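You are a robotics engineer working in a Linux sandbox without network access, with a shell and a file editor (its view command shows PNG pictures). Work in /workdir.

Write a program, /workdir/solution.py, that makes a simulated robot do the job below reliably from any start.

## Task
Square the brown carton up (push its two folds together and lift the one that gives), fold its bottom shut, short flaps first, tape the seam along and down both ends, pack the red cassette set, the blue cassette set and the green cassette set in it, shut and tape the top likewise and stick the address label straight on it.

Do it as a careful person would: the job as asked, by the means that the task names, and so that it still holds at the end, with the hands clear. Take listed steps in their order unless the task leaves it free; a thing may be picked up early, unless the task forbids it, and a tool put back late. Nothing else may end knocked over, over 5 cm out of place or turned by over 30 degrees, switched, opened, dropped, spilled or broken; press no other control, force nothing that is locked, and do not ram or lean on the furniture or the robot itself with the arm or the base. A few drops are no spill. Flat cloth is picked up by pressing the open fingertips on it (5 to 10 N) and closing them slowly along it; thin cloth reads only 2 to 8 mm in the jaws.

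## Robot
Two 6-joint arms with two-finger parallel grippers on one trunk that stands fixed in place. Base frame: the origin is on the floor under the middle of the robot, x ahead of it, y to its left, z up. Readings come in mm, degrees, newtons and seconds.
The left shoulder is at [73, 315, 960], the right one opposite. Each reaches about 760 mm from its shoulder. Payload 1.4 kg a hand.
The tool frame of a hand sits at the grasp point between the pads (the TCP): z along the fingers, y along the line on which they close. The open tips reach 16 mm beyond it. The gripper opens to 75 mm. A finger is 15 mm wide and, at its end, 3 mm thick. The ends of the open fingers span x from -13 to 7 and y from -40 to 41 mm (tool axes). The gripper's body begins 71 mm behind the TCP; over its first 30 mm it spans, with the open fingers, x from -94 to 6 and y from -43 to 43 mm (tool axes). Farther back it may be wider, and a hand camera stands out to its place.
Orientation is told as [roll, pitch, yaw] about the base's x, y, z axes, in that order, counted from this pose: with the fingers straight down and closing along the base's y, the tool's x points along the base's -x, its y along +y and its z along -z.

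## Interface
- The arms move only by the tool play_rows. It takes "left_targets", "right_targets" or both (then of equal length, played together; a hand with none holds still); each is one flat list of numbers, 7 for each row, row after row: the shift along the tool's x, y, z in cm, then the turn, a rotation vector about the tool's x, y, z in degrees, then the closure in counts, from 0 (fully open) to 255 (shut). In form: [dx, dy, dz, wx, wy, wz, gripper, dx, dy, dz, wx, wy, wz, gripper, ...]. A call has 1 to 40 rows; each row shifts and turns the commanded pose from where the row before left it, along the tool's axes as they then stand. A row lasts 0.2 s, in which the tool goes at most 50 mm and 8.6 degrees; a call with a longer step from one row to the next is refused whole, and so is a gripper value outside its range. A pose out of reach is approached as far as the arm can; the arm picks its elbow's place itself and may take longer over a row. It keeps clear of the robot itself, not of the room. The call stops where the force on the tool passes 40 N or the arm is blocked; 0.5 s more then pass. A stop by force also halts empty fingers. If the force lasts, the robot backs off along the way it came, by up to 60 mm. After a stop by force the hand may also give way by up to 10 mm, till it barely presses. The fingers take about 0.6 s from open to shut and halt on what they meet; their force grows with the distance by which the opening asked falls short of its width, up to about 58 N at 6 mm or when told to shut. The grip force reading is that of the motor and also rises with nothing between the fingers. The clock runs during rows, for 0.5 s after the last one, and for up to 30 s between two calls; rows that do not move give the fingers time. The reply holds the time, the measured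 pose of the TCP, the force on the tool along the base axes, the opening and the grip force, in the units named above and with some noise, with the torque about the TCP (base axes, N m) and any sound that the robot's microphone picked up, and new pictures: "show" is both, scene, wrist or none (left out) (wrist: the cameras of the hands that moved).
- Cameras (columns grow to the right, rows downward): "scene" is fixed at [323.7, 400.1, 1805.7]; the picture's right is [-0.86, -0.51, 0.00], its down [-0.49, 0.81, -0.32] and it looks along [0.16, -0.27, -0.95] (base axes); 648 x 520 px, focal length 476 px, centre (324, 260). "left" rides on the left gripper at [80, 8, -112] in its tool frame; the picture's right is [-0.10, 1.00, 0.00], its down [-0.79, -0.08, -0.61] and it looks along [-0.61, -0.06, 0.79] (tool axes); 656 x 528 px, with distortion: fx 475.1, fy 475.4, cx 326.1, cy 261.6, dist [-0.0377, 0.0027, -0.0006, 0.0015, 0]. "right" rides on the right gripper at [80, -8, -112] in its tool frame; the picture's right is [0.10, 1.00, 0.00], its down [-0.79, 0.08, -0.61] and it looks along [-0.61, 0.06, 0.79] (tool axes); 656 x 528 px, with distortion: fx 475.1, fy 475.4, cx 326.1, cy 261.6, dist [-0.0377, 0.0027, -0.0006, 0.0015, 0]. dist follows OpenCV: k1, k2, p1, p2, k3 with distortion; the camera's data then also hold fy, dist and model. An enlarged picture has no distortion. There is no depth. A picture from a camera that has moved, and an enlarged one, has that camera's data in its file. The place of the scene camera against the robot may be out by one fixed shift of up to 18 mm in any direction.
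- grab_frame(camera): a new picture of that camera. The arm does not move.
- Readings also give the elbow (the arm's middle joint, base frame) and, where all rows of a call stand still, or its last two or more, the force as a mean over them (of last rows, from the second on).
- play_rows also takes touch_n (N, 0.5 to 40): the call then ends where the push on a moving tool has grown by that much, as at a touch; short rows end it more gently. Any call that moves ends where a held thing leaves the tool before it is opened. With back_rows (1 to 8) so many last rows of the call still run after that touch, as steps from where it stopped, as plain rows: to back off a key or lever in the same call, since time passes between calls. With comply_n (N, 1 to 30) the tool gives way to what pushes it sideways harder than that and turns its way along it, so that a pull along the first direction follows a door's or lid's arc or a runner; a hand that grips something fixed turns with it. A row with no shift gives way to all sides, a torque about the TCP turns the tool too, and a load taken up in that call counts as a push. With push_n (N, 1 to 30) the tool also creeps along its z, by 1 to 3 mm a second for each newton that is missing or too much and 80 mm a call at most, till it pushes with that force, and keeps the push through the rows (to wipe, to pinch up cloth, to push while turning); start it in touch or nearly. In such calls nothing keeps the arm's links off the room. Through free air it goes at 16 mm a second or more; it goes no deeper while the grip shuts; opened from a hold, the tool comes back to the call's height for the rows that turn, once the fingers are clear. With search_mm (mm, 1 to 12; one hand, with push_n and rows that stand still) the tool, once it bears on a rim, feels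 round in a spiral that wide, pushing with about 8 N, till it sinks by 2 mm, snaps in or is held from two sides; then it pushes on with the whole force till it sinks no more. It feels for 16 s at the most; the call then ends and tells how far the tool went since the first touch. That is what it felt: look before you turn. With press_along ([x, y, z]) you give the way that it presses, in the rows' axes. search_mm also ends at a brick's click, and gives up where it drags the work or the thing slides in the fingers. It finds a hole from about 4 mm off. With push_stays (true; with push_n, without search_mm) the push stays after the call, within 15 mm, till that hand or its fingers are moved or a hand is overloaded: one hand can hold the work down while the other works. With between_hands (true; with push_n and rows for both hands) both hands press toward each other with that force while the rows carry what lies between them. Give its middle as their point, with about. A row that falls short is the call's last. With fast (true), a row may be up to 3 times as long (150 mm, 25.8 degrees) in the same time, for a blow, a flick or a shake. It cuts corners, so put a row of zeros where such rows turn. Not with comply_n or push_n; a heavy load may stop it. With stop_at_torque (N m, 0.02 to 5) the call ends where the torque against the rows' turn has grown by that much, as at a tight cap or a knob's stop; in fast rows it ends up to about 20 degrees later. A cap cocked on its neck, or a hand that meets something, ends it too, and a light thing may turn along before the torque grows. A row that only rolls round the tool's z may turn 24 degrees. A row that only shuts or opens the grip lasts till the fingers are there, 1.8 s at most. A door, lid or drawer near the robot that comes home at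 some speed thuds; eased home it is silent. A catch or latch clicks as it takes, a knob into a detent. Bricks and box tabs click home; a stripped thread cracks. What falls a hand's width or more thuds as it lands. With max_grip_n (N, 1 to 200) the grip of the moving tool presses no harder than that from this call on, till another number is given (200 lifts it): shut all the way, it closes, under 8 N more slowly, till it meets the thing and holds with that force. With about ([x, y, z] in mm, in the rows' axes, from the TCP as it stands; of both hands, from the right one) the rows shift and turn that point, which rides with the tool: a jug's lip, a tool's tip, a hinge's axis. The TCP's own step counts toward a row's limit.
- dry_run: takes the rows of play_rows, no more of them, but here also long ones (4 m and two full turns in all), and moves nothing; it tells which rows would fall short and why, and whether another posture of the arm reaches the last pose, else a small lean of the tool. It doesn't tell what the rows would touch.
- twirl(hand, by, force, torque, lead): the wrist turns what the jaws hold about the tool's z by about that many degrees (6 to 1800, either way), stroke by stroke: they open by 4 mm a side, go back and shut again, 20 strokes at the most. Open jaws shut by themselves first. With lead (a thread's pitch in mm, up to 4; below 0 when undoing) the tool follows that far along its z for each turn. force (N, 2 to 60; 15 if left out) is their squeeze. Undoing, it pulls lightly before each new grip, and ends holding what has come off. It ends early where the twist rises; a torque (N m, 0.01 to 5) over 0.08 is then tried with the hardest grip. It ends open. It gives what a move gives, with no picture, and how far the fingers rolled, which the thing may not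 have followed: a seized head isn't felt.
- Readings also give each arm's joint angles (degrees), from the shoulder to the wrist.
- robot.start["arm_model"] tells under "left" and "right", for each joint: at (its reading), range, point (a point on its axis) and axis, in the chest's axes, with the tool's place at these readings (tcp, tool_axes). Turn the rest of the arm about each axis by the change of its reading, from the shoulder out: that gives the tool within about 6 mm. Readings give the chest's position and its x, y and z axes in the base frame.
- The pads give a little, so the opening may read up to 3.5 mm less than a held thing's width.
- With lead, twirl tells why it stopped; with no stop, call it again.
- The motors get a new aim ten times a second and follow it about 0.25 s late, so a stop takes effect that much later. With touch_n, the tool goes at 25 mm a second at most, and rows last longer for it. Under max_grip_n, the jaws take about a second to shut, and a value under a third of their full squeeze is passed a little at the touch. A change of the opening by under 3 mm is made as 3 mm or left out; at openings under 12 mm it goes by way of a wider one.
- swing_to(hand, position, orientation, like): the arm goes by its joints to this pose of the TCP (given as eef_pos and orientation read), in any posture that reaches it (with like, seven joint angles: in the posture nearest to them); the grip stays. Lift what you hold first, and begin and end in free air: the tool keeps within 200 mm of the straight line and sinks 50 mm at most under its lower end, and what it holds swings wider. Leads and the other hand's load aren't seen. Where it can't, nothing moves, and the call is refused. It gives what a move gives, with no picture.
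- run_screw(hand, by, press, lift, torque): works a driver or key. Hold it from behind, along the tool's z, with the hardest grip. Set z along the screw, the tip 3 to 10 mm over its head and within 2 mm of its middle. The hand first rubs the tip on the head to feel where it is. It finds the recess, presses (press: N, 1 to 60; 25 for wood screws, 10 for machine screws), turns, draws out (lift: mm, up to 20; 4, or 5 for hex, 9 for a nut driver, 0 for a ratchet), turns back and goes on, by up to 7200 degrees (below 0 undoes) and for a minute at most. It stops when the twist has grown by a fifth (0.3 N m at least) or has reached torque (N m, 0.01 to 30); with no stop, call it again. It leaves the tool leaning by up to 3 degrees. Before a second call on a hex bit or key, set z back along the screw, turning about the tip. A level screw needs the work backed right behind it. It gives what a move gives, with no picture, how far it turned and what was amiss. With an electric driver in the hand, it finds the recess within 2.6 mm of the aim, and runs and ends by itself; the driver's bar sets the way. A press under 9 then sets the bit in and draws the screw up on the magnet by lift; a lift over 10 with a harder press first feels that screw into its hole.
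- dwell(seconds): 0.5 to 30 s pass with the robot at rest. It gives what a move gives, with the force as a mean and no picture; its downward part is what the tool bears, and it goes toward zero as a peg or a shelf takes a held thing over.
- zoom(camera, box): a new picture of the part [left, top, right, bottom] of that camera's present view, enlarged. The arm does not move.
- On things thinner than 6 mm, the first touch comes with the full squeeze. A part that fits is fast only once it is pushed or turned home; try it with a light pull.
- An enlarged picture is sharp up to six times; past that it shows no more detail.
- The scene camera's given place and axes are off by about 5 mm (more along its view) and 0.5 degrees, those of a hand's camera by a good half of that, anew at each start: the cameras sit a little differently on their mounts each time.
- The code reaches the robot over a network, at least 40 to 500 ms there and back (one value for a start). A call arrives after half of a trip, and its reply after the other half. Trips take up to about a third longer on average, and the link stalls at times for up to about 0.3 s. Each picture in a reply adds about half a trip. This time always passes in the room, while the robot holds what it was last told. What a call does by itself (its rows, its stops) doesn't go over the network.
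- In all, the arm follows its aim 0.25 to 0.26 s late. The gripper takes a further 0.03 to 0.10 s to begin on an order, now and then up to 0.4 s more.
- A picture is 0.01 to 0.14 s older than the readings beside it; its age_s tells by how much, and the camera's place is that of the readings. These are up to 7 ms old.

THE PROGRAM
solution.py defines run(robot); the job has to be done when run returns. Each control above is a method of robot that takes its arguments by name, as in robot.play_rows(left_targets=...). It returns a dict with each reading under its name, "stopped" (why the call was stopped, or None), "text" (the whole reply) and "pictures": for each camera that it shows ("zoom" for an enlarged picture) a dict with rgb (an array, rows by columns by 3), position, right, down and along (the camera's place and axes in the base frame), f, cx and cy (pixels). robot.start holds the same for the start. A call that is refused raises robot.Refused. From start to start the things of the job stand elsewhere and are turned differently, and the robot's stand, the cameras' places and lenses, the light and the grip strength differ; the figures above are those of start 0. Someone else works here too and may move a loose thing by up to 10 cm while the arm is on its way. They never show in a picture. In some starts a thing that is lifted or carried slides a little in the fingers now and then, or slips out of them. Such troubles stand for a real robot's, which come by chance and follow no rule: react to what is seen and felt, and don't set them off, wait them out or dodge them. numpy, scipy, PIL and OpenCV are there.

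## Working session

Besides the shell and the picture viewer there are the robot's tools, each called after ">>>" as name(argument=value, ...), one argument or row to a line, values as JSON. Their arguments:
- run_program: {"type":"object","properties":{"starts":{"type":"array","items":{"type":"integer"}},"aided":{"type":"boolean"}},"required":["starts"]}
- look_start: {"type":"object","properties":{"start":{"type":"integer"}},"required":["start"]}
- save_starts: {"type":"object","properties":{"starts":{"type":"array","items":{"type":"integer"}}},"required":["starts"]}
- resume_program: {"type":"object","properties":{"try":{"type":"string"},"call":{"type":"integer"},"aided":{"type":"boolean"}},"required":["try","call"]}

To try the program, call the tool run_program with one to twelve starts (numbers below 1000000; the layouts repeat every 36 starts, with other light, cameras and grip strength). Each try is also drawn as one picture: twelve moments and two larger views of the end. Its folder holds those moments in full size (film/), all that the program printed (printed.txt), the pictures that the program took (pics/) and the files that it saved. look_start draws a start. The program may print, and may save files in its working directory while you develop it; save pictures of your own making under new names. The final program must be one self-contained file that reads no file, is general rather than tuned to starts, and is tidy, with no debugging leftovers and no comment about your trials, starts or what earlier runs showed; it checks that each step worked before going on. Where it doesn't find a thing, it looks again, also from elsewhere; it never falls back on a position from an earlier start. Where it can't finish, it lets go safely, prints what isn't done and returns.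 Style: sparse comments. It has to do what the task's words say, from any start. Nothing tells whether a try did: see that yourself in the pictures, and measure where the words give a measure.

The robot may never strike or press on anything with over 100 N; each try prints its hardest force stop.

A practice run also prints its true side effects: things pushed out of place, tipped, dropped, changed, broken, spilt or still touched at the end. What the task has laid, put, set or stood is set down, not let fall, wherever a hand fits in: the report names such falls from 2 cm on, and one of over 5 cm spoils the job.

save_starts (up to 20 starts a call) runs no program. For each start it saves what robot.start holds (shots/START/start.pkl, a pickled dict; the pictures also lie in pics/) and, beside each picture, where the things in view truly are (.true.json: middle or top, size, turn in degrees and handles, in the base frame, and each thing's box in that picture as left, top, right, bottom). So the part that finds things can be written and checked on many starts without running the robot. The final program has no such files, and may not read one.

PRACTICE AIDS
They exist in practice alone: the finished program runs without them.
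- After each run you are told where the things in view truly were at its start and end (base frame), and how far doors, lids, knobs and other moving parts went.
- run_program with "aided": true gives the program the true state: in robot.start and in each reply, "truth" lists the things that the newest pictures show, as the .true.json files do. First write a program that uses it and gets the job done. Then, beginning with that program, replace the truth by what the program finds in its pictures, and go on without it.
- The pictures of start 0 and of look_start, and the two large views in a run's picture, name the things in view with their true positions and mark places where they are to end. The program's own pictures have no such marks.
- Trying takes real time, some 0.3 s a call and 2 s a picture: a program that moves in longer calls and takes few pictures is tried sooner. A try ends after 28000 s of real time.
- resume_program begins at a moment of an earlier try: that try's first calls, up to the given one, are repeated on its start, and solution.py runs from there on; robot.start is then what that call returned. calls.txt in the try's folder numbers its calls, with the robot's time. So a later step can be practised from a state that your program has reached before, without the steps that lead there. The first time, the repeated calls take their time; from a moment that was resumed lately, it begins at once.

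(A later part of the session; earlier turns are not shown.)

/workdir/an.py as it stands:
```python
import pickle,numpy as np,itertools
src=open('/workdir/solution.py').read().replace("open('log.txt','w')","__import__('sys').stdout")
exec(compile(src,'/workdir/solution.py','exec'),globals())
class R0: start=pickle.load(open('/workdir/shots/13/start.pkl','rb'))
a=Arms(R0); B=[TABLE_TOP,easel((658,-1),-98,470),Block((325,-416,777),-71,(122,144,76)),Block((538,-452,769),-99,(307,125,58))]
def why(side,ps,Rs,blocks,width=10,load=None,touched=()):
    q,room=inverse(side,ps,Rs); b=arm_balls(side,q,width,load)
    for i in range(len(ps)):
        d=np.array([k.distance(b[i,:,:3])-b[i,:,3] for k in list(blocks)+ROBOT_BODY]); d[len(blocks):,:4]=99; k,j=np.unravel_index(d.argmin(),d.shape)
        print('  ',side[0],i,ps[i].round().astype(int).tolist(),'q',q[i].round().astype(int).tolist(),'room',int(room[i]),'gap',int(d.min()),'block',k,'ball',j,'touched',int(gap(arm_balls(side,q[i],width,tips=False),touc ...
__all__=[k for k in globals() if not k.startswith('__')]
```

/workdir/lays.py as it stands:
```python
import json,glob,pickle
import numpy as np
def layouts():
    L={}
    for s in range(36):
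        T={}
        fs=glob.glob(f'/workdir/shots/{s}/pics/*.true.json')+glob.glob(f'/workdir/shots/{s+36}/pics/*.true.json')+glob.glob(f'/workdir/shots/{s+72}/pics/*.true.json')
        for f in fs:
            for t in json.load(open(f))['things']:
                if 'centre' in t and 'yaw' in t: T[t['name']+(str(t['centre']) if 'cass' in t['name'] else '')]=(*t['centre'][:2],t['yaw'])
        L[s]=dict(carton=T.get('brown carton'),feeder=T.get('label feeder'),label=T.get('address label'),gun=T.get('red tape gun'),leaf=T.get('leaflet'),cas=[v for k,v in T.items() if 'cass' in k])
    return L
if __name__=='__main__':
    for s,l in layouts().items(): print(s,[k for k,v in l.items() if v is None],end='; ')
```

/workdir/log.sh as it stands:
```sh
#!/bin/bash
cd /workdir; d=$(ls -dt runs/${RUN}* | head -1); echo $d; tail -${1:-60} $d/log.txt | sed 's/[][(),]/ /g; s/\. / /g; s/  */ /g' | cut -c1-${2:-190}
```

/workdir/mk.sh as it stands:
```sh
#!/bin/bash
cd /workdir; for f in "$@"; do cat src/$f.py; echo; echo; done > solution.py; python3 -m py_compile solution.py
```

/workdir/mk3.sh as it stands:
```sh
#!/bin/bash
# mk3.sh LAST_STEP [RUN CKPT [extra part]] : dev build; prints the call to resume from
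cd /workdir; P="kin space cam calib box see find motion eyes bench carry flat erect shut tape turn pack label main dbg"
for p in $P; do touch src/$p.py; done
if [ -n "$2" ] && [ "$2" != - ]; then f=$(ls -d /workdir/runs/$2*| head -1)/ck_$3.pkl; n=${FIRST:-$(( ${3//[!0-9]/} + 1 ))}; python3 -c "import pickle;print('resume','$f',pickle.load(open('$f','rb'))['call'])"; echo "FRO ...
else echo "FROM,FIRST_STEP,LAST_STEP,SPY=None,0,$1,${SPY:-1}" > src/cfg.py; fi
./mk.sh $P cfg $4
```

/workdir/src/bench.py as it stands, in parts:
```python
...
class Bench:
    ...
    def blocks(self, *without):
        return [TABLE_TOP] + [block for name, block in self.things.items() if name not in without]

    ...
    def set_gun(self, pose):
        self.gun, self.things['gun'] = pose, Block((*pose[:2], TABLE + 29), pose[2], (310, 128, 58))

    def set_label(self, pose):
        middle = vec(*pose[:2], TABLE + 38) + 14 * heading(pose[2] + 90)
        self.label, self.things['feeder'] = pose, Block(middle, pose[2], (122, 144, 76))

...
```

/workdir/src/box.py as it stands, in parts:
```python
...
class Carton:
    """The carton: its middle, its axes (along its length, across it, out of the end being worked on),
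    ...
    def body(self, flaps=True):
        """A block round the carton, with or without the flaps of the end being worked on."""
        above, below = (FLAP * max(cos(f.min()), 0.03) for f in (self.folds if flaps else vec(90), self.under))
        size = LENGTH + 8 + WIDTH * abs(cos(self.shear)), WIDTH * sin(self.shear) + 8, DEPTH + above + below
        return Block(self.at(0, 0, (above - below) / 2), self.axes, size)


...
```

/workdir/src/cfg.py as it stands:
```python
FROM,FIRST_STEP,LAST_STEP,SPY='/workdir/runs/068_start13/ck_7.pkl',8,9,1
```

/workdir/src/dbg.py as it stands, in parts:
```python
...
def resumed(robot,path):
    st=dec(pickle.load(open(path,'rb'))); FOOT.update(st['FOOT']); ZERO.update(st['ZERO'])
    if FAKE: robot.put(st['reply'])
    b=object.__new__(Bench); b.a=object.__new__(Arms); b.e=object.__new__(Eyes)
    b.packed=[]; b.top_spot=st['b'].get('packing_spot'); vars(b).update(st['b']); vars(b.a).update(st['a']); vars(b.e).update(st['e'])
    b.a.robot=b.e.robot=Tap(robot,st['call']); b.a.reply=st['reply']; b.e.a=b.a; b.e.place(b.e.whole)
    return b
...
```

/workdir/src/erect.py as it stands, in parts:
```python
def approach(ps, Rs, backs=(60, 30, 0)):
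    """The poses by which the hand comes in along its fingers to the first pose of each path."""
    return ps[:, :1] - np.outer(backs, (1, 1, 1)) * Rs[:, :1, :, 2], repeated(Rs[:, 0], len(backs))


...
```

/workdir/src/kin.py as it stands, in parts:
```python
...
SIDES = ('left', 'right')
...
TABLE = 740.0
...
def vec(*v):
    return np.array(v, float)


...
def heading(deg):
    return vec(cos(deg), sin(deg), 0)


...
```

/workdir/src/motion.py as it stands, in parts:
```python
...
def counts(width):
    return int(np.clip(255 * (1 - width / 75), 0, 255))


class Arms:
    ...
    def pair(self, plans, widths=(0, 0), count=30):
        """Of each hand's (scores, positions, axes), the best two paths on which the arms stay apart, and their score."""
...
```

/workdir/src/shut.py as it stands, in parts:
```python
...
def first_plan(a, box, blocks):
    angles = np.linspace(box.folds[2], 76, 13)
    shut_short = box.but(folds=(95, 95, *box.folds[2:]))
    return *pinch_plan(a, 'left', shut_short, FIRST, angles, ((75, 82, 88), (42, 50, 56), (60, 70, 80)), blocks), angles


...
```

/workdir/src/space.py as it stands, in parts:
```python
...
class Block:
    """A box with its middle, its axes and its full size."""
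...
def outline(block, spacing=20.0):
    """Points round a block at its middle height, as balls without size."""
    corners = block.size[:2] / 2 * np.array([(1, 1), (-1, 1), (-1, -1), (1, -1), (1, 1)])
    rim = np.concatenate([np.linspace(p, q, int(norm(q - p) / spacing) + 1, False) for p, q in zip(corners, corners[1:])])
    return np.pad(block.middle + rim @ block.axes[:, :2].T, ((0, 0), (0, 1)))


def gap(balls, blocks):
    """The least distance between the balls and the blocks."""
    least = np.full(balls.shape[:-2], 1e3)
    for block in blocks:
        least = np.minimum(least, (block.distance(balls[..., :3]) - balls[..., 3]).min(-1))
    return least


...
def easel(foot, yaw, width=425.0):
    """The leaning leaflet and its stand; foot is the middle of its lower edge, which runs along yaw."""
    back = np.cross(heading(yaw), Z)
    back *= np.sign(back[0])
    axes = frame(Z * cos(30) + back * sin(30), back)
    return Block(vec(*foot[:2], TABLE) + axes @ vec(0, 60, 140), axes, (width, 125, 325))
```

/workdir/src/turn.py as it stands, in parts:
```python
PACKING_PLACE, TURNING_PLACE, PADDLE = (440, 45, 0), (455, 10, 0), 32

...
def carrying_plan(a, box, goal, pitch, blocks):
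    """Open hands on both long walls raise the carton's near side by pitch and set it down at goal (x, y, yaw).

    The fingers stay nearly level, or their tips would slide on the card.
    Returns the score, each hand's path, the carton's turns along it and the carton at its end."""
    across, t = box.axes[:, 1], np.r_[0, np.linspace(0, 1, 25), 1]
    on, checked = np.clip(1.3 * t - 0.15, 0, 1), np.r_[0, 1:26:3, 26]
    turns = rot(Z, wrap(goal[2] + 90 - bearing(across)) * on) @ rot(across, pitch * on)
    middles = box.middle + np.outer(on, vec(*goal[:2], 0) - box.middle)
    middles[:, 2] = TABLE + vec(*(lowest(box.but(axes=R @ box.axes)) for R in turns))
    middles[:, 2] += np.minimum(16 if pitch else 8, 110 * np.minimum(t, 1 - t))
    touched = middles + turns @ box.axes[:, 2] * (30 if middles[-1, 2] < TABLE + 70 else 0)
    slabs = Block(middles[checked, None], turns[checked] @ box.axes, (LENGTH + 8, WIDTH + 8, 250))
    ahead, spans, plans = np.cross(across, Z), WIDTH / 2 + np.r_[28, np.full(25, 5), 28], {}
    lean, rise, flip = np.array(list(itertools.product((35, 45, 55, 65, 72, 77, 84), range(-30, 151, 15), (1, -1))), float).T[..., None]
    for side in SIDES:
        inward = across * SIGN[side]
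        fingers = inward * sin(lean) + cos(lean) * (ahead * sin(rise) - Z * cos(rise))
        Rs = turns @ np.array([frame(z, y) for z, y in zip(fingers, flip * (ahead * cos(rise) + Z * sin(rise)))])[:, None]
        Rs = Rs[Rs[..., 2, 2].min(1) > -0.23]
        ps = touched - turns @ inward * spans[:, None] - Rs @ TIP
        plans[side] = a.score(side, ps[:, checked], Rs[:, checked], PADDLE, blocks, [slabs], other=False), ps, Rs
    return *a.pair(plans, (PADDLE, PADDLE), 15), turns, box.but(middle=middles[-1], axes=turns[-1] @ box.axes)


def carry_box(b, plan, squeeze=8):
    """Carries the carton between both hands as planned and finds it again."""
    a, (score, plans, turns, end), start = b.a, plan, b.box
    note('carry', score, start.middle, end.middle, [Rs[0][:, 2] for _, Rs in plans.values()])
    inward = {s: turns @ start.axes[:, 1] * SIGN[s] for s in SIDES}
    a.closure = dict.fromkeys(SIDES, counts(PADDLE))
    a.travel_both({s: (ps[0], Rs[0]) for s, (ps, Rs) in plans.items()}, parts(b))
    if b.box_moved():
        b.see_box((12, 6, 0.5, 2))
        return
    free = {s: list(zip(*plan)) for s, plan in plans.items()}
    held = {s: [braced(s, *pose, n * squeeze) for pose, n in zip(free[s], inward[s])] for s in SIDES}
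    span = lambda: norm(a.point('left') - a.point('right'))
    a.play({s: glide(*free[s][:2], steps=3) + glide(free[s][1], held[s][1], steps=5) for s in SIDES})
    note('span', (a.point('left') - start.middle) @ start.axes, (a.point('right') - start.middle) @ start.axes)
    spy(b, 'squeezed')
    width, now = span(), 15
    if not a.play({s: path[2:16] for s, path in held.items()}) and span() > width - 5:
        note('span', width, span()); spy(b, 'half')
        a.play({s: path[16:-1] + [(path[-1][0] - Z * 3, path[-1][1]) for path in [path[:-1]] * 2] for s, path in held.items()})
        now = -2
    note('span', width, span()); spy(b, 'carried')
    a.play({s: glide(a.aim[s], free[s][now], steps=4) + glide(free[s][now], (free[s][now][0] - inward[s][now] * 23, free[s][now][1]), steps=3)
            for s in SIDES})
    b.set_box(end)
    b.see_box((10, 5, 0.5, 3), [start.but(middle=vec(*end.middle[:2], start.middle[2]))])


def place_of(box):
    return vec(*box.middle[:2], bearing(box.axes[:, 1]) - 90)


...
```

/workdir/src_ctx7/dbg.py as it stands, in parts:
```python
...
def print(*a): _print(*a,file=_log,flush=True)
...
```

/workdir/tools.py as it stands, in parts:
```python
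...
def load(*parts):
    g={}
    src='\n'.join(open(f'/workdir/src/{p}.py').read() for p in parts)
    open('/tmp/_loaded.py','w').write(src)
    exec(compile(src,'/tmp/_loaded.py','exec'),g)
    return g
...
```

```bash
cd /workdir && RUN=073 ./log.sh 80 200
```

```text
runs/073_start13
>> 8 turn it over
best -60.7
best 5.3
carry 5.3 474.5 -59.8 859 455 10 859 -0.13 -0.98 -0.15 0.6 0.77 -0.22 
resync left 0.1 1.2 -2.1 -0.5 -0.9 1.2 
resync right -0.2 -13.7 1.6 11.2 -0.2 0.9 
moved? -1.7 0.5 4.5 -0.2 83.2 1310
span -0.1 74 -0.7 -1.2 -72.8 -3.4 
 #462 squeezed W 89.4 Bb:90 Fb:90 Lb:90 Rb:90 Bt:1 484 -55 860.5 -41.0 90 l -8 -3 3 1 4 0 32.2 r 4 1 7 -4 -5 1 31.8 
span 146.9 146.5
 #464 half W 89.4 Bb:90 Fb:90 Lb:90 Rb:90 Bt:1 470 -15 866.5 -15.0 91 l -6 -3 5 2 4 -1 31.8 r 0 3 2 -2 -4 0 31.8 
span 146.9 146.4
 #466 carried W 89.4 Bb:90 Fb:90 Lb:90 Rb:90 Bt:1 462 11 859 0.0 90 l -4 -4 0 -2 5 3 31.8 r -4 5 1 0 -5 2 31.8 
 lift 6.2 94.6 
 seen 452.3 7.7 859 179.7 91.2 0.8 1.4 3 2.6 | W 89.4 Bb:90 Fb:90 Lb:90 Rb:90 Bt:1 462.5 11.5 859 0.0 90 
best 6.0
carry 8.1 452.3 7.7 859 455 10 844.4 0.19 -0.98 -0.11 0.2 0.97 -0.11 
moved? 1.3 -0.1 -0.2 -0.2 95.3 1280
span 2.9 72.2 0.1 4.7 -71.7 -2.5 
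 #483 squeezed W 89.4 Bb:90 Fb:90 Lb:90 Rb:90 Bt:1 461.5 11 859 0.0 90 l -6 -4 4 0 4 0 31.8 r -4 4 1 0 -3 0 31.8 
span 143.9 144.8
 #485 half W 89.4 Bb:90 Fb:90 Lb:90 Rb:90 Bt:1 475.5 12 901 0.0 90 l -4 -4 6 -1 3 -1 31.8 r -3 4 3 -2 -3 0 31.8 
span 143.9 143.8
 #487 carried W 89.4 Bb:90 Fb:90 Lb:90 Rb:90 Ft:1 475.5 12 859 0.0 90 l -4 -2 -7 0 6 4 31.8 r -2 4 -9 0 -6 4 31.5 
resync left 0.9 -0.6 0 0.2 0.5 1.7 
 lift 2.6 50.0 92.7 
 seen 465.1 8.9 859 179.8 90.9 1 1.3 2.6 2.5 | W 89.4 Bb:90 Fb:90 Lb:90 Rb:90 475.5 13 859 0.0 90 
best 6.0
carry 8.1 465.1 8.9 859 455 10 844.1 0.19 -0.97 -0.11 0.2 0.97 -0.11 
resync left -0.3 0.4 -0.9 1.4 -0.7 -1.6 
moved? 0.6 0.3 -1.5 -0.2 95.2 1240
span 3.6 71.2 -0.8 3.3 -72.4 -1.4 
 #506 squeezed W 89.4 Bb:90 Fb:90 Lb:90 Rb:90 474.5 12 859 0.0 90 l -6 -4 3 1 5 0 31.8 r -6 5 2 -1 -5 0 31.8 
span 143.6 144.7
 #508 half W 89.4 Bb:90 Fb:90 Lb:90 Rb:90 468 12 910 0.0 90 l -3 -4 7 -2 3 -1 31.8 r -3 4 3 -1 -3 0 31.8 
span 143.6 144.9
 #510 carried W 89.4 Bb:90 Fb:90 Lb:90 Rb:90 Rt:1 464 12.5 844 86.0 89 l -1 -3 4 -1 3 0 31.8 r -2 4 3 -1 -3 1 31.8 
 lift -0.3 87.2 47.9 
 seen 454.9 7.2 844.1 75.3 90.8 -0.9 2.1 1.2 -0.1 | W 89.4 Bb:90 Fb:90 Lb:90 Rb:90 Rt:1 464 12.5 843.5 90.0 89 
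best 3.2
carry 5.9 454.9 7.2 844.1 455 95 789.2 0.18 -0.98 -0.11 0.17 0.97 -0.16 
moved? 1.4 0.4 0 -0.4 78.6 1540
span -0.3 72.6 34.4 2.7 -72 33.5 
 #527 squeezed W 89.4 Bb:90 Fb:90 Lb:90 Rb:90 Rt:1 462.5 11 843.5 90.0 89 l -5 -4 4 0 3 -2 31.8 r -4 4 2 0 -5 1 31.8 
span 144.6 144.8
 #529 half W 89.4 Bb:90 Fb:90 Lb:90 Rb:90 463 63.5 858.5 -176.0 89 l -1 -4 6 -1 3 0 31.8 r -4 3 1 -3 -4 0 31.8 
span 144.6 145.2
 #531 carried W 89.4 Bb:90 Fb:90 Lb:90 Rb:90 463.5 97.5 790.5 -175.0 90 l 3 -3 4 -3 4 2 32.2 r -4 4 1 0 -3 2 31.8 
 lift 2.0 84.3 47.8 
 seen 454.9 91.5 789.2 4.9 90.6 0.2 1 -0.2 1.6 | W 89.4 Bb:90 Fb:90 Rb:90 Rt:1 463.5 97.5 790 -175.0 90 
== checkpoint 8 call 539 t 820.1 cpu 27.4
>> 9 pack it
pick red 0 18 0 26 -0.24 0 -0.97 13.7 3.0
put 0.2 0.1 -2 35.7
 lift 1.0 92.2 
 seen 454.9 92.8 789.2 4.8 90.8 0.1 2.2 0.8 0.6 | W 89.4 Bb:90 Fb:90 Rb:90 Rt:1 463.5 97.5 790 -175.0 90 
packed red 5360.0 514.0 101.0 783.0 -85.0 0 352.0 530.0 776.0 -180.0 0 479.0 456.0 776.0 -90.0 0 
pick blue 0 28 0 26 -0.12 0 -0.99 15.0 7.4
put -2.1 1 -2.1 33.9
 lift -0.1 91.7 
 seen 455.3 92.9 789.2 4.6 91.2 -0.1 2.1 -0.1 0.3 | W 89.4 Bb:90 Fb:90 Rb:90 Rt:1 463.5 97.5 790 -175.0 90 
packed blue 3445.3 514.0 101.0 783.0 -85.0 0 465.0 100.0 780.0 95.0 0 479.0 456.0 776.0 -90.0 0 
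pick green 0 18 0 26 -0.12 0 -0.99 9.5 0.6
put 0 0.2 -3.1 35.7
 lift 0.2 87.6 
 seen 455.5 92.9 789.2 4.5 91.3 0.29 -0.45 -0.18 -0.7 | W 89.4 Bb:90 Fb:90 Rb:90 463.5 97.5 790 -175.0 90 
packed green 2366.2 514.0 100.0 783.0 -85.0 0 465.0 100.0 780.0 95.0 0 413.0 93.0 783.0 -85.0 0 
== checkpoint 9 call 614 t 940.3 cpu 33.5
```

```bash
cd /workdir && python3 - <<'E'
s=open('src/turn.py').read()
s=s.replace("PACKING_PLACE, TURNING_PLACE, PADDLE = (440, 45, 0), (455, 10, 0), 32","PACKING_PLACE, TURNING_PLACE, PADDLES = (440, 45, 0), (455, 10, 0), {'left': 48, 'right': 0}")
s=s.replace("Rs[:, checked], PADDLE, blocks","Rs[:, checked], PADDLES[side], blocks").replace("a.pair(plans, (PADDLE, PADDLE), 15)","a.pair(plans, PADDLES.values(), 15)")
s=s.replace("a.closure = dict.fromkeys(SIDES, counts(PADDLE))","a.closure = {s: counts(width) for s, width in PADDLES.items()}")
s=s.replace("(30 if middles[-1, 2] < TABLE + 70 else 0)","(24 if middles[-1, 2] < TABLE + 70 else 8)")
s=s.replace('''"""Open hands on both long walls raise''','''"""An open and a shut hand on the long walls raise''')
open('src/turn.py','w').write(s)
E
./mk3.sh 11 073 9; cat > t12.py <<'E'
from an import *
from lays import layouts
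import multiprocessing as mp
L=layouts()
def setup(st):
    b=resumed(R0,'runs/073_start13/ck_9.pkl'); l=L[st]
    l['carton']=l['carton'] or (450,20,-90); f=l['feeder'] or (l['carton'][0]-20,l['carton'][1]-380,-90); lab=l['label'] or (*(vec(*f[:2])-26*heading(f[2]+90)[:2]),f[2])
    b.table=(f[0]-105,max(c[1] for c in l['cas'])+200,-790)
    lf=l['leaf'] or (b.table[0]+570,0,-90); b.things['leaflet']=easel((lf[0]-96,lf[1]),lf[2],470)
    b.set_gun(vec(*(l['gun'] or (f[0]+175,f[1]-40,-90)))); b.set_label(vec(*lab))
    return b,lf,f,l['gun']
if __name__=='__main__':
  for st in range(36):
    b,lf,f,g=setup(st); print(st,'edge',int(b.table[0]),'leaf',int(lf[0]-96),int(lf[1]),int(lf[2]),'feeder',[int(v) for v in f],'gun',g and [int(v) for v in g])
E
python3 t12.py
```

```text
resume /workdir/runs/073_start13/ck_9.pkl 614
0 edge 376 leaf 850 0 -90 feeder [481, -280, -90] gun None
1 edge 359 leaf 833 0 -90 feeder [464, -549, -78] gun None
2 edge 207 leaf 681 0 -90 feeder [312, -318, -90] gun None
3 edge 277 leaf 751 0 -90 feeder [382, -313, -75] gun None
4 edge 289 leaf 763 0 -90 feeder [394, -421, -102] gun [576, -428, -94]
5 edge 282 leaf 756 0 -90 feeder [387, -207, -101] gun None
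6 edge 293 leaf 767 0 -90 feeder [398, -166, -112] gun None
7 edge 338 leaf 812 0 -90 feeder [443, -398, -112] gun None
8 edge 340 leaf 814 0 -90 feeder [445, -234, -90] gun None
9 edge 270 leaf 744 0 -90 feeder [375, -261, -87] gun None
10 edge 376 leaf 850 0 -90 feeder [481, -280, -90] gun None
11 edge 318 leaf 792 0 -90 feeder [423, -277, -88] gun [638, -336, -103]
12 edge 210 leaf 684 0 -90 feeder [315, -378, -99] gun None
13 edge 225 leaf 699 0 -90 feeder [330, -416, -71] gun None
14 edge 381 leaf 855 0 -90 feeder [486, -268, -101] gun None
15 edge 276 leaf 750 0 -90 feeder [381, -230, -90] gun [557, -254, -85]
16 edge 303 leaf 777 0 -90 feeder [408, -316, -61] gun None
17 edge 376 leaf 850 0 -90 feeder [481, -230, -90] gun None
18 edge 342 leaf 816 0 -90 feeder [447, -413, -75] gun None
19 edge 291 leaf 765 0 -90 feeder [396, -350, -95] gun [548, -354, -90]
20 edge 310 leaf 784 0 -90 feeder [415, -291, -98] gun None
21 edge 299 leaf 773 0 -90 feeder [404, -370, -91] gun None
22 edge 276 leaf 750 0 -90 feeder [381, -330, -90] gun [557, -354, -85]
23 edge 319 leaf 793 0 -90 feeder [424, -307, -90] gun [594, -343, -80]
24 edge 282 leaf 756 0 -90 feeder [387, -274, -92] gun None
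25 edge 300 leaf 774 0 -90 feeder [405, -306, -113] gun None
26 edge 258 leaf 732 0 -90 feeder [363, -247, -87] gun [563, -283, -110]
27 edge 229 leaf 703 0 -90 feeder [334, -264, -90] gun None
28 edge 206 leaf 595 40 -91 feeder [311, -335, -76] gun None
29 edge 215 leaf 689 0 -90 feeder [320, -297, -102] gun [533, -402, -64]
30 edge 199 leaf 673 0 -90 feeder [304, -271, -93] gun [484, -347, -100]
31 edge 199 leaf 673 0 -90 feeder [304, -279, -112] gun None
32 edge 226 leaf 700 0 -90 feeder [331, -280, -90] gun [507, -304, -85]
33 edge 173 leaf 647 0 -90 feeder [278, -201, -83] gun [545, -329, -84]
34 edge 277 leaf 751 0 -90 feeder [382, -265, -63] gun [571, -290, -90]
35 edge 249 leaf 723 0 -90 feeder [354, -308, -94] gun None
```

```bash
cd /workdir && cat lays.py | head -30; grep -n "def find_leaflet" -A22 src/find.py; grep -n "def find_table" -A26 src/find.py; python3 -c "
import pickle;t=pickle.load(open('tables.pkl','rb'));print(type(t),len(t));print(list(t.items())[:3] if isinstance(t,dict) else t[:3])"; ls shots | wc -l
```

```text
import json,glob,pickle
import numpy as np
def layouts():
    L={}
    for s in range(36):
        T={}
        fs=glob.glob(f'/workdir/shots/{s}/pics/*.true.json')+glob.glob(f'/workdir/shots/{s+36}/pics/*.true.json')+glob.glob(f'/workdir/shots/{s+72}/pics/*.true.json')
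        for f in fs:
            for t in json.load(open(f))['things']:
                if 'centre' in t and 'yaw' in t: T[t['name']+(str(t['centre']) if 'cass' in t['name'] else '')]=(*t['centre'][:2],t['yaw'])
        L[s]=dict(carton=T.get('brown carton'),feeder=T.get('label feeder'),label=T.get('address label'),gun=T.get('red tape gun'),leaf=T.get('leaflet'),cas=[v for k,v in T.items() if 'cass' in k])
    return L
if __name__=='__main__':
    for s,l in layouts().items(): print(s,[k for k,v in l.items() if v is None],end='; ')
29:def find_leaflet(marks):
30-    marks = marks[(marks[:, 2] > TABLE + 85) & (marks[:, 0] > 540) & (np.abs(marks[:, 1]) < 600)]
31-    if len(marks) < 30:
32-        raise Trouble('the leaflet is not to be seen')
33-    feet = marks[:, :2] - np.outer(marks[:, 2] - TABLE, (0.577, 0))
34-    line = least_squares(lambda k: k[0] + k[1] * feet[:, 1] - feet[:, 0], (np.median(feet[:, 0]), 0), loss='cauchy', f_scale=4).x
35-    y = np.percentile(marks[np.abs(line[0] + line[1] * feet[:, 1] - feet[:, 0]) < 8, 1], (1, 99)).mean() - 18
36-    return easel((line[0] + line[1] * y, y), bearing((line[1], 1)), 470)
37-
38-
39-def find_flat(views, others=()):
40-    """The flat carton's (x, y, yaw) and how far it seems to lie over the table."""
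41-    shape = lambda k: lying(*k[:3], lift=k[3]).plates()
42-    guesses = [(*(p[:2] - 70 * heading(p[2])[:2]), p[2], 0) for p in locate([(plan_of(views, 'card', 10, others), (340, 240))], count=2)]
43-    values = best_fit(shape, guesses, (7, 7, 2, 6), views, 'card', others, 12)
44-    if values is None:
45-        return None
46-    middle = vec(*values[:2], TABLE + values[3] + 11) + 70 * heading(values[2])
47-
48-    def slots(yaw):
49-        lines = middle + np.array(list(itertools.product((-105, -85, -65, 65, 85, 105), range(-40, -19), (0,))))[:, (1, 0, 2)] @ rot(Z, yaw).T
50-        tones, free = (np.concatenate([v.sample(image(v), lines.reshape(6, -1, 3)) for v in views])
51-                       for image in (lambda v: v.tones()[..., 1], lambda v: v.free))
14:def find_table(views):
15-    """The table's near edge and its left and right ends."""
16-    grey = np.nan_to_num(plan_of(views, 'paper', 0)) > 0.5
17-    xs, ys = GROUND[:, 0, 0], GROUND[0, :, 1]
18-    near = np.argmax(grey[:, np.abs(ys) < 450].mean(1) > 0.25)
19-    ends = ys[ndimage.binary_opening(grey[near + 10:near + 70].mean(0) > 0.5, np.ones(15))]
20-    return xs[near] - CELL / 2, ends.max(), ends.min()
21-
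22-
23-def inside(table, points, margin=(0, 0)):
24-    """How far the points lie within the table's edges, less a margin at its near edge and at its ends."""
25-    near, left, right = table
26-    return np.minimum(points[..., 0] - near - margin[0], np.minimum(left - points[..., 1], points[..., 1] - right) - margin[1])
27-
28-
29-def find_leaflet(marks):
30-    marks = marks[(marks[:, 2] > TABLE + 85) & (marks[:, 0] > 540) & (np.abs(marks[:, 1]) < 600)]
31-    if len(marks) < 30:
32-        raise Trouble('the leaflet is not to be seen')
33-    feet = marks[:, :2] - np.outer(marks[:, 2] - TABLE, (0.577, 0))
34-    line = least_squares(lambda k: k[0] + k[1] * feet[:, 1] - feet[:, 0], (np.median(feet[:, 0]), 0), loss='cauchy', f_scale=4).x
35-    y = np.percentile(marks[np.abs(line[0] + line[1] * feet[:, 1] - feet[:, 0]) < 8, 1], (1, 99)).mean() - 18
36-    return easel((line[0] + line[1] * y, y), bearing((line[1], 1)), 470)
37-
38-
39-def find_flat(views, others=()):
40-    """The flat carton's (x, y, yaw) and how far it seems to lie over the table."""
<class 'dict'> 36
[(0, (np.float64(325.0), np.float64(740.0), np.float64(-685.0))), (1, (np.float64(320.0), np.float64(405.0), np.float64(-850.0))), (2, (np.float64(185.0), np.float64(725.0), np.float64(-445.0)))]
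36
```

```bash
cd /workdir && cat > t12.py <<'E'
from an import *
b=resumed(R0,'runs/073_start13/ck_9.pkl'); a=b.a
BL=b.blocks('carton'); print(b.table,b.things['leaflet'].middle)
for yaw in (-50,-40,-30,-20):
  print('yaw',yaw,' (rim,tape,straddle,press,first|carry)')
  for x in (440,470,500):
    row=[]
    for y in (-160,-110,-60,0):
        box=Carton((x,y,790),yaw,under=[90]*4)
        rim = outline(Block((x, y, TABLE + 30), yaw, box.body().size))
        s=[gap(rim,BL[1:])]+[p(a,box,BL)[0] for p in (taping_plan,straddle_plan,pressing_plan,first_plan)]+[carrying_plan(a,b.box,(x,y,yaw),0,BL)[0]]
        row.append('%3d%4d%4d%4d%4d|%3d'%tuple(np.clip(s,-99,99)))
    print(x,'  ;'.join(row))
for pl in ((470,-110,-40),(470,-60,-30)):
    box=Carton((*pl[:2],790),pl[2],under=[90]*4); sc,ps,Rs,_=first_plan(a,box,BL); print(sc,(ps[0]-box.middle)@box.axes,Rs[0].T@box.axes)
    why('left',ps[::4],Rs[::4],BL,6); why('left',*[x[0] for x in approach(ps[None],Rs[None])],BL,36)
E
OMP_NUM_THREADS=1 python3 t12.py; grep -n "def approach" -A8 src/*.py | head -24
```

```text
(np.float64(222.5), np.float64(635.0), np.float64(-790.0)) [763.8 -48.5 831.2]
yaw -50  (rim,tape,straddle,press,first|carry)
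440  31   5   8   9   1| -6  ; 64   5   8   9   0| -8  ; 71   5   8   6   0| -8  ; 80   5   8  -4  -9| -8
470  11   9   8   9   5| -8  ; 39  15   8   6   1| -8  ; 46  15   8   7  -4| -8  ; 54  15   8  -4  -5| -8
500   6  13   8   9   5|-13  ; 13  15   8   8   4| -8  ; 20  15   8   0   0| -9  ; 29  15   8  -5  -1|-14
yaw -40  (rim,tape,straddle,press,first|carry)
440  19  -2   8   9  -3|  1  ; 64  -2   8   9  -3| -1  ; 71  -2   8   9  -2| -1  ; 80  -2   8   8  -1| -1
470  14  13   8   9   4| -1  ; 39  13   8   9   3| -1  ; 46  13   8   9   0| -1  ; 54  13   8   7   0| -4
500   6   3   8   9   5| -4  ; 13   6   8   9   5| -1  ; 20  11   8   9   1| -2  ; 28  15   8   6   0| -8
yaw -30  (rim,tape,straddle,press,first|carry)
440  20  -4   7   9  -7| -1  ; 68  -4   7   9   0|  3  ; 75  -4   7   9  -6|  3  ; 83  -6   7   9  -6|  3
470  25   3   8   9   2|  0  ; 42   3   8   9   1|  3  ; 49   3   8   9  -1|  3  ; 57   3   8   9  -3| -1
500   9  -8   8   9   5|  1  ; 16  -2   8   9   5|  3  ; 23   2   8   9   5|  3  ; 32   8   8   9   0| -1
yaw -20  (rim,tape,straddle,press,first|carry)
440  34 -11  -7   9  -5| -3  ; 74   0  -7   9  -5|  0  ; 81  -4  -7   9   0|  3  ; 89  -4  -7   9 -10|  3
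470  39  -9   8   9   1|  3  ; 49  -2   8   9   0|  6  ; 55  -2   8   9   0|  3  ; 64  -2   8   9  -3|  3
500  16  -6   8   9   5|  1  ; 23  -8   8   9   5|  5  ; 30  -3   8   9   5|  6  ; 38   2   8   9   5|  3
3.3622707362610513 [-88.  72.  90.] [[-0.3  0.  -0.9]
 [-0.   1.   0. ]
 [ 0.9  0.  -0.3]]
   l 0 [449, 2, 880] q [37, 23, 132, -45, 87, -1] room 41 gap 78 block 0 ball 32 touched 1000
   l 1 [437, -12, 876] q [46, 26, 133, -50, 104, -22] room 36 gap 78 block 0 ball 32 touched 1000
   l 2 [428, -23, 865] q [54, 36, 131, -62, 119, -45] room 23 gap 37 block 4 ball 8 touched 1000
   l 3 [423, -29, 848] q [58, 51, 127, -82, 128, -73] room 4 gap 5 block 4 ball 8 touched 1000
   l 0 [406, 38, 901] q [36, 9, 145, -44, 86, -1] room 30 gap 98 block 0 ball 32 touched 1000
   l 1 [427, 20, 890] q [36, 17, 139, -45, 86, -1] room 36 gap 88 block 0 ball 32 touched 1000
   l 2 [449, 2, 880] q [37, 23, 132, -45, 87, -1] room 41 gap 78 block 0 ball 32 touched 1000
-1.6857488709223105 [-82.  72.  90.] [[-0.3  0.  -0.9]
 [ 0.   1.   0. ]
 [ 0.9 -0.  -0.3]]
   l 0 [435, 43, 880] q [36, 18, 141, -48, 96, 3] room 34 gap 78 block 0 ball 32 touched 1000
   l 1 [426, 28, 876] q [47, 22, 139, -51, 114, -18] room 35 gap 74 block 4 ball 8 touched 1000
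   l 2 [419, 15, 865] q [55, 34, 135, -62, 129, -41] room 24 gap 30 block 4 ball 8 touched 1000
   l 3 [415, 8, 848] q [59, 50, 130, -82, 138, -71] room 4 gap -2 block 4 ball 8 touched 1000
   l 0 [386, 72, 901] q [38, 3, 153, -45, 97, 3] room 22 gap 73 block 4 ball 32 touched 1000
   l 1 [411, 57, 890] q [37, 11, 147, -47, 97, 3] room 28 gap 88 block 0 ball 32 touched 1000
   l 2 [435, 43, 880] q [36, 18, 141, -48, 96, 3] room 34 gap 78 block 0 ball 32 touched 1000
src/erect.py:1:def approach(ps, Rs, backs=(60, 30, 0)):
src/erect.py-2-    """The poses by which the hand comes in along its fingers to the first pose of each path."""
src/erect.py-3-    return ps[:, :1] - np.outer(backs, (1, 1, 1)) * Rs[:, :1, :, 2], repeated(Rs[:, 0], len(backs))
src/erect.py-4-
src/erect.py-5-
src/erect.py-6-def best_path(plan):
src/erect.py-7-    return [x[np.argmax(plan[0])] for x in plan]
src/erect.py-8-
src/erect.py-9-
```

```bash
cd /workdir && sed -i 's/range(-30, 151, 15)/range(-90, 151, 15)/' src/turn.py && ./mk3.sh 11 073 9 && cat > t12.py <<'E'
from an import *
b=resumed(R0,'runs/073_start13/ck_9.pkl'); a=b.a
BL=b.blocks('carton')
for goal in ((470,-110,-40),(470,-110,-35),(440,-120,-55),(500,-60,-30),(480,-130,-45)):
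    out=[carrying_plan(a,b.box,goal,0,BL)[0]]
    for t in (.35,.5,.65):
        p=carrying_plan(a,b.box,place_of(b.box)*(1-t)+vec(*goal)*t,0,BL); q=carrying_plan(a,p[3],goal,0,BL); out+=[p[0],q[0]]
    print(goal,np.round(out))
p=carrying_plan(a,b.box,(462,-10,-18),0,BL); q=carrying_plan(a,p[3],(470,-110,-40),0,BL)
for s in SIDES:
    print(q[1][s][1][0].T@p[3].axes); why(s,q[1][s][0][::13],q[1][s][1][::13],BL,PADDLES[s])
E
OMP_NUM_THREADS=1 python3 t12.py
```

```text
resume /workdir/runs/073_start13/ck_9.pkl 614
(470, -110, -40) [-1.  9. 11.  9. 12.  9. 14.]
(470, -110, -35) [ 6.  9. 10.  9. 11.  9. 12.]
(440, -120, -55) [-8.  9.  6.  9.  6.  6.  6.]
(500, -60, -30) [ 6. 13. 10.  9. 11.  9. 12.]
(480, -130, -45) [-8.  9. 11.  9. 13.  9. 15.]
[[-0.7 -0.7  0.2]
 [-0.3  0.  -1. ]
 [ 0.7 -0.7 -0.2]]
   l 0 [485, 97, 816] q [5, 57, 118, -65, 33, 84] room 21 gap 29 block 0 ball 42 touched 1000
   l 1 [498, 21, 824] q [14, 61, 102, -52, 31, 83] room 30 gap 37 block 0 ball 42 touched 1000
   l 2 [532, -19, 816] q [17, 72, 73, -28, 23, 75] room 23 gap 29 block 0 ball 42 touched 1000
[[-0.7 -0.3 -0.7]
 [-0.7  0.   0.7]
 [-0.2  1.  -0.2]]
   r 0 [430, -119, 817] q [4, 44, 116, -13, 15, -9] room 12 gap 23 block 0 ball 32 touched 1000
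   r 1 [425, -141, 825] q [0, 39, 130, -40, 21, 10] room 17 gap 31 block 0 ball 32 touched 1000
   r 2 [400, -199, 817] q [-10, 37, 143, -52, 21, 11] room 18 gap 23 block 0 ball 32 touched 1000
```

```bash
cd /workdir && cat src/erect.py; grep -n "def make_room" -B2 -A22 src/flat.py
```

```text
def approach(ps, Rs, backs=(60, 30, 0)):
    """The poses by which the hand comes in along its fingers to the first pose of each path."""
    return ps[:, :1] - np.outer(backs, (1, 1, 1)) * Rs[:, :1, :, 2], repeated(Rs[:, 0], len(backs))


def best_path(plan):
    return [x[np.argmax(plan[0])] for x in plan]


def standing_plan(a, box, spot, blocks):
    """Score, path and hand for pinching the lying carton's upper bottom flap, turning it up and taking it over spot."""
    flap, t, options = (1, 1), np.linspace(0, 1, 25), []
    pitch, on = np.minimum(90, 144 * t), np.clip(1.5 * t - 0.4, 0, 1)
    middles = box.middle + np.outer(on, spot.middle - box.middle)
    middles[:, 2] = TABLE + 74 * cos(pitch) + 120 * sin(pitch) + np.minimum(25, 100 * t)
    along, lean, roll = np.array(list(itertools.product((-50, -25, 0, 25, 50), range(-50, 51, 10), (90, -90))), float).T
    for side, bend in itertools.product(SIDES, (25, 35)):
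        swing = wrap(bearing(spot.axes[:, 0]) - bearing(box.axes[:, 0]) + 90 + 90 * SIGN[side])
        track = [box.but(middle=m, axes=R) for m, R in zip(middles, rot(Z, swing * on) @ rot(box.axes[:, 0], -pitch) @ box.axes)]
        bends = np.minimum(0, pitch - bend)
        ps = np.stack([c.on_flap(flap, angle, 44, along) for c, angle in zip(track, bends)], 1)
        Rs = np.array([c.flap_axes(flap, angle) for c, angle in zip(track, bends)]) @ (rot(X, 180 + lean) @ rot(Z, roll))[:, None]
        score = np.minimum(a.score(side, ps[:, ::3], Rs[:, ::3], 10, blocks, other=False),
                           a.score(side, *approach(ps, Rs), 75, blocks + [box.flap(f) for f in FLAPS if f != flap], other=False) + 3)
        options.append((*best_path((np.minimum(score, 10) - np.abs(along) / 25 - bend / 10 + 2.5, ps, Rs)), side))
    return max(options, key=lambda option: option[0])


def stand_up(b):
    """Stands the tube on its top flaps at the work spot."""
    a, box = b.a, b.box
    score, ps, Rs, side = standing_plan(a, box, b.spot, b.blocks('carton'))
    note('stand', score, side, ps[0], Rs[0][:, 2])
    a.park(OTHER[side], b.blocks())
    a.closure[side] = 0
    a.travel(side, ps[0] - Rs[0][:, 2] * 70, Rs[0], b.blocks())
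    a.move(side, ps[0], Rs[0], speed=15)
    a.grip(side, 0, max_grip_n=30)
    spy(b, 'pinched')
    a.play({side: [pose for i in range(len(ps) - 1) for pose in glide((ps[i], Rs[i]), (ps[i + 1], Rs[i + 1]))]})
    spy(b, 'turned')
    a.shift(side, -Z * 6, speed=3)
    a.feel(side, -Z, 30)
    spy(b, 'lowered')
    a.grip(side, 40)
    a.shift(side, -Rs[-1][:, 2] * 60)
    b.set_box(b.spot.but(shear=box.shear - 4))
    b.see_box((12, 6, 7, 6))


def squaring_plan(a, box, goal, far, blocks):
    """Both hands on the long flaps: they take the tube to the goal and shear it to far and back to square."""
    track = [box] + [box.but(middle=p, axes=R) for p, R in glide((box.middle, box.axes), (goal.middle, goal.axes), 15, 4)]
    if far:
        track += [track[-1].but(shear=angle) for angle in (*np.linspace(box.shear, far, 13)[1:], *[far] * 12, *np.linspace(far, 90, 11))]
    along, lean, roll = np.array(list(itertools.product((-50, -25, 0, 25, 50), range(-50, 51, 10), (90, -90))), float).T
    plans = {}
    for side, flap in zip(SIDES, LONG):
        bends = np.r_[box.folds[FLAPS.index(flap)], np.zeros(len(track) - 1)]
        ps = np.stack([c.on_flap(flap, angle, 46, along) for c, angle in zip(track, bends)], 1)
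        Rs = np.array([c.flap_axes(flap, angle) for c, angle in zip(track, bends)]) @ (rot(X, 180 + lean) @ rot(Z, roll))[:, None]
        score = np.minimum(a.score(side, ps[:, ::3], Rs[:, ::3], 10, blocks, other=False),
                           a.score(side, *approach(ps, Rs), 40, blocks + [box.flap(f) for f in SHORT], other=False))
        Rs = Rs[:, [0, *range(len(track)), -1]]
        ps = np.hstack([ps[:, :1] - 60 * Rs[:, :1, :, 2], ps, ps[:, -1:] - 60 * Rs[:, -1:, :, 2]])
        plans[side] = score - np.abs(along) / 50, ps, Rs
    return a.pair(plans, (36, 36), 40)


def square(b):
    """Works the standing tube's creases until it stays square, at the work spot."""
    a, over = b.a, {1: 140.0, -1: 46.0}
    for _ in range(5):
        box = b.box
        way = 1 if box.shear < 90 else -1
        off = abs(box.shear - 90) > 4.5 and box.under.max() < 45
        if not off and at_spot(box, b.spot):
            return
        score, plans = squaring_plan(a, box, b.spot, over[way] if off else None, b.blocks('carton'))
        note('square', score, box.shear, over[way])
        a.closure = dict.fromkeys(SIDES, counts(40))
        a.travel_both({s: (ps[0], Rs[0]) for s, (ps, Rs) in plans.items()}, parts(b))
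        if b.box_moved():
            b.see_box((12, 6, 3, 4))
            continue
        a.play({s: glide(a.aim[s], (ps[1], Rs[1]), 15) + [(ps[1], Rs[1], 255)] for s, (ps, Rs) in plans.items()}, max_grip_n=30)
        spy(b, 'pinched')
        a.play({s: list(zip(ps, Rs))[1:-1] for s, (ps, Rs) in plans.items()})
        spy(b, 'sheared')
        a.play({s: [(ps[-2], Rs[-2], counts(36))] + glide(a.aim[s], (ps[-1], Rs[-1]), 15) for s, (ps, Rs) in plans.items()})
        b.set_box(box.but(middle=b.spot.middle, axes=b.spot.axes, shear=90 if off else box.shear))
        over[way] += off * np.clip(90 - b.see_box((6, 4, 6, 4)).shear, -10, 10)
    if abs(b.box.shear - 90) > 8:
        raise Trouble('the carton does not stay square')


def at_spot(box, spot):
    return norm((box.middle - spot.middle)[:2]) < 14 and box.axes[:, 0] @ spot.axes[:, 0] > cos(6)
251-
252-
253:def make_room(b):
254-    see_lying(b, 2)
255-    bring_carton(b)
256-
257-
258-def open_carton(b):
259-    """Opens the flat carton into a tube that lies on its front wall."""
260-    parted = False
261-    for _ in range(9):
262-        bring_carton(b)
263-        pose, before = flat_pose(b.box), b.box.shear
264-        if before < 9 and not parted:
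265-            parted = part_layers(b)
266-            see_lying(b, 6, 14)
267-            continue
268-        if push_folds(b):
269-            b.things['carton'], parted = Block(flat_point(pose, 130, 0, 75), pose[2], (280, 250, 150)), False
270-            see_lying(b, 60, 45, 25, before)
271-        else:
272-            see_lying(b, before)
273-        if b.box.shear > 48:
274-            return
275-    raise Trouble('the carton does not open')
```

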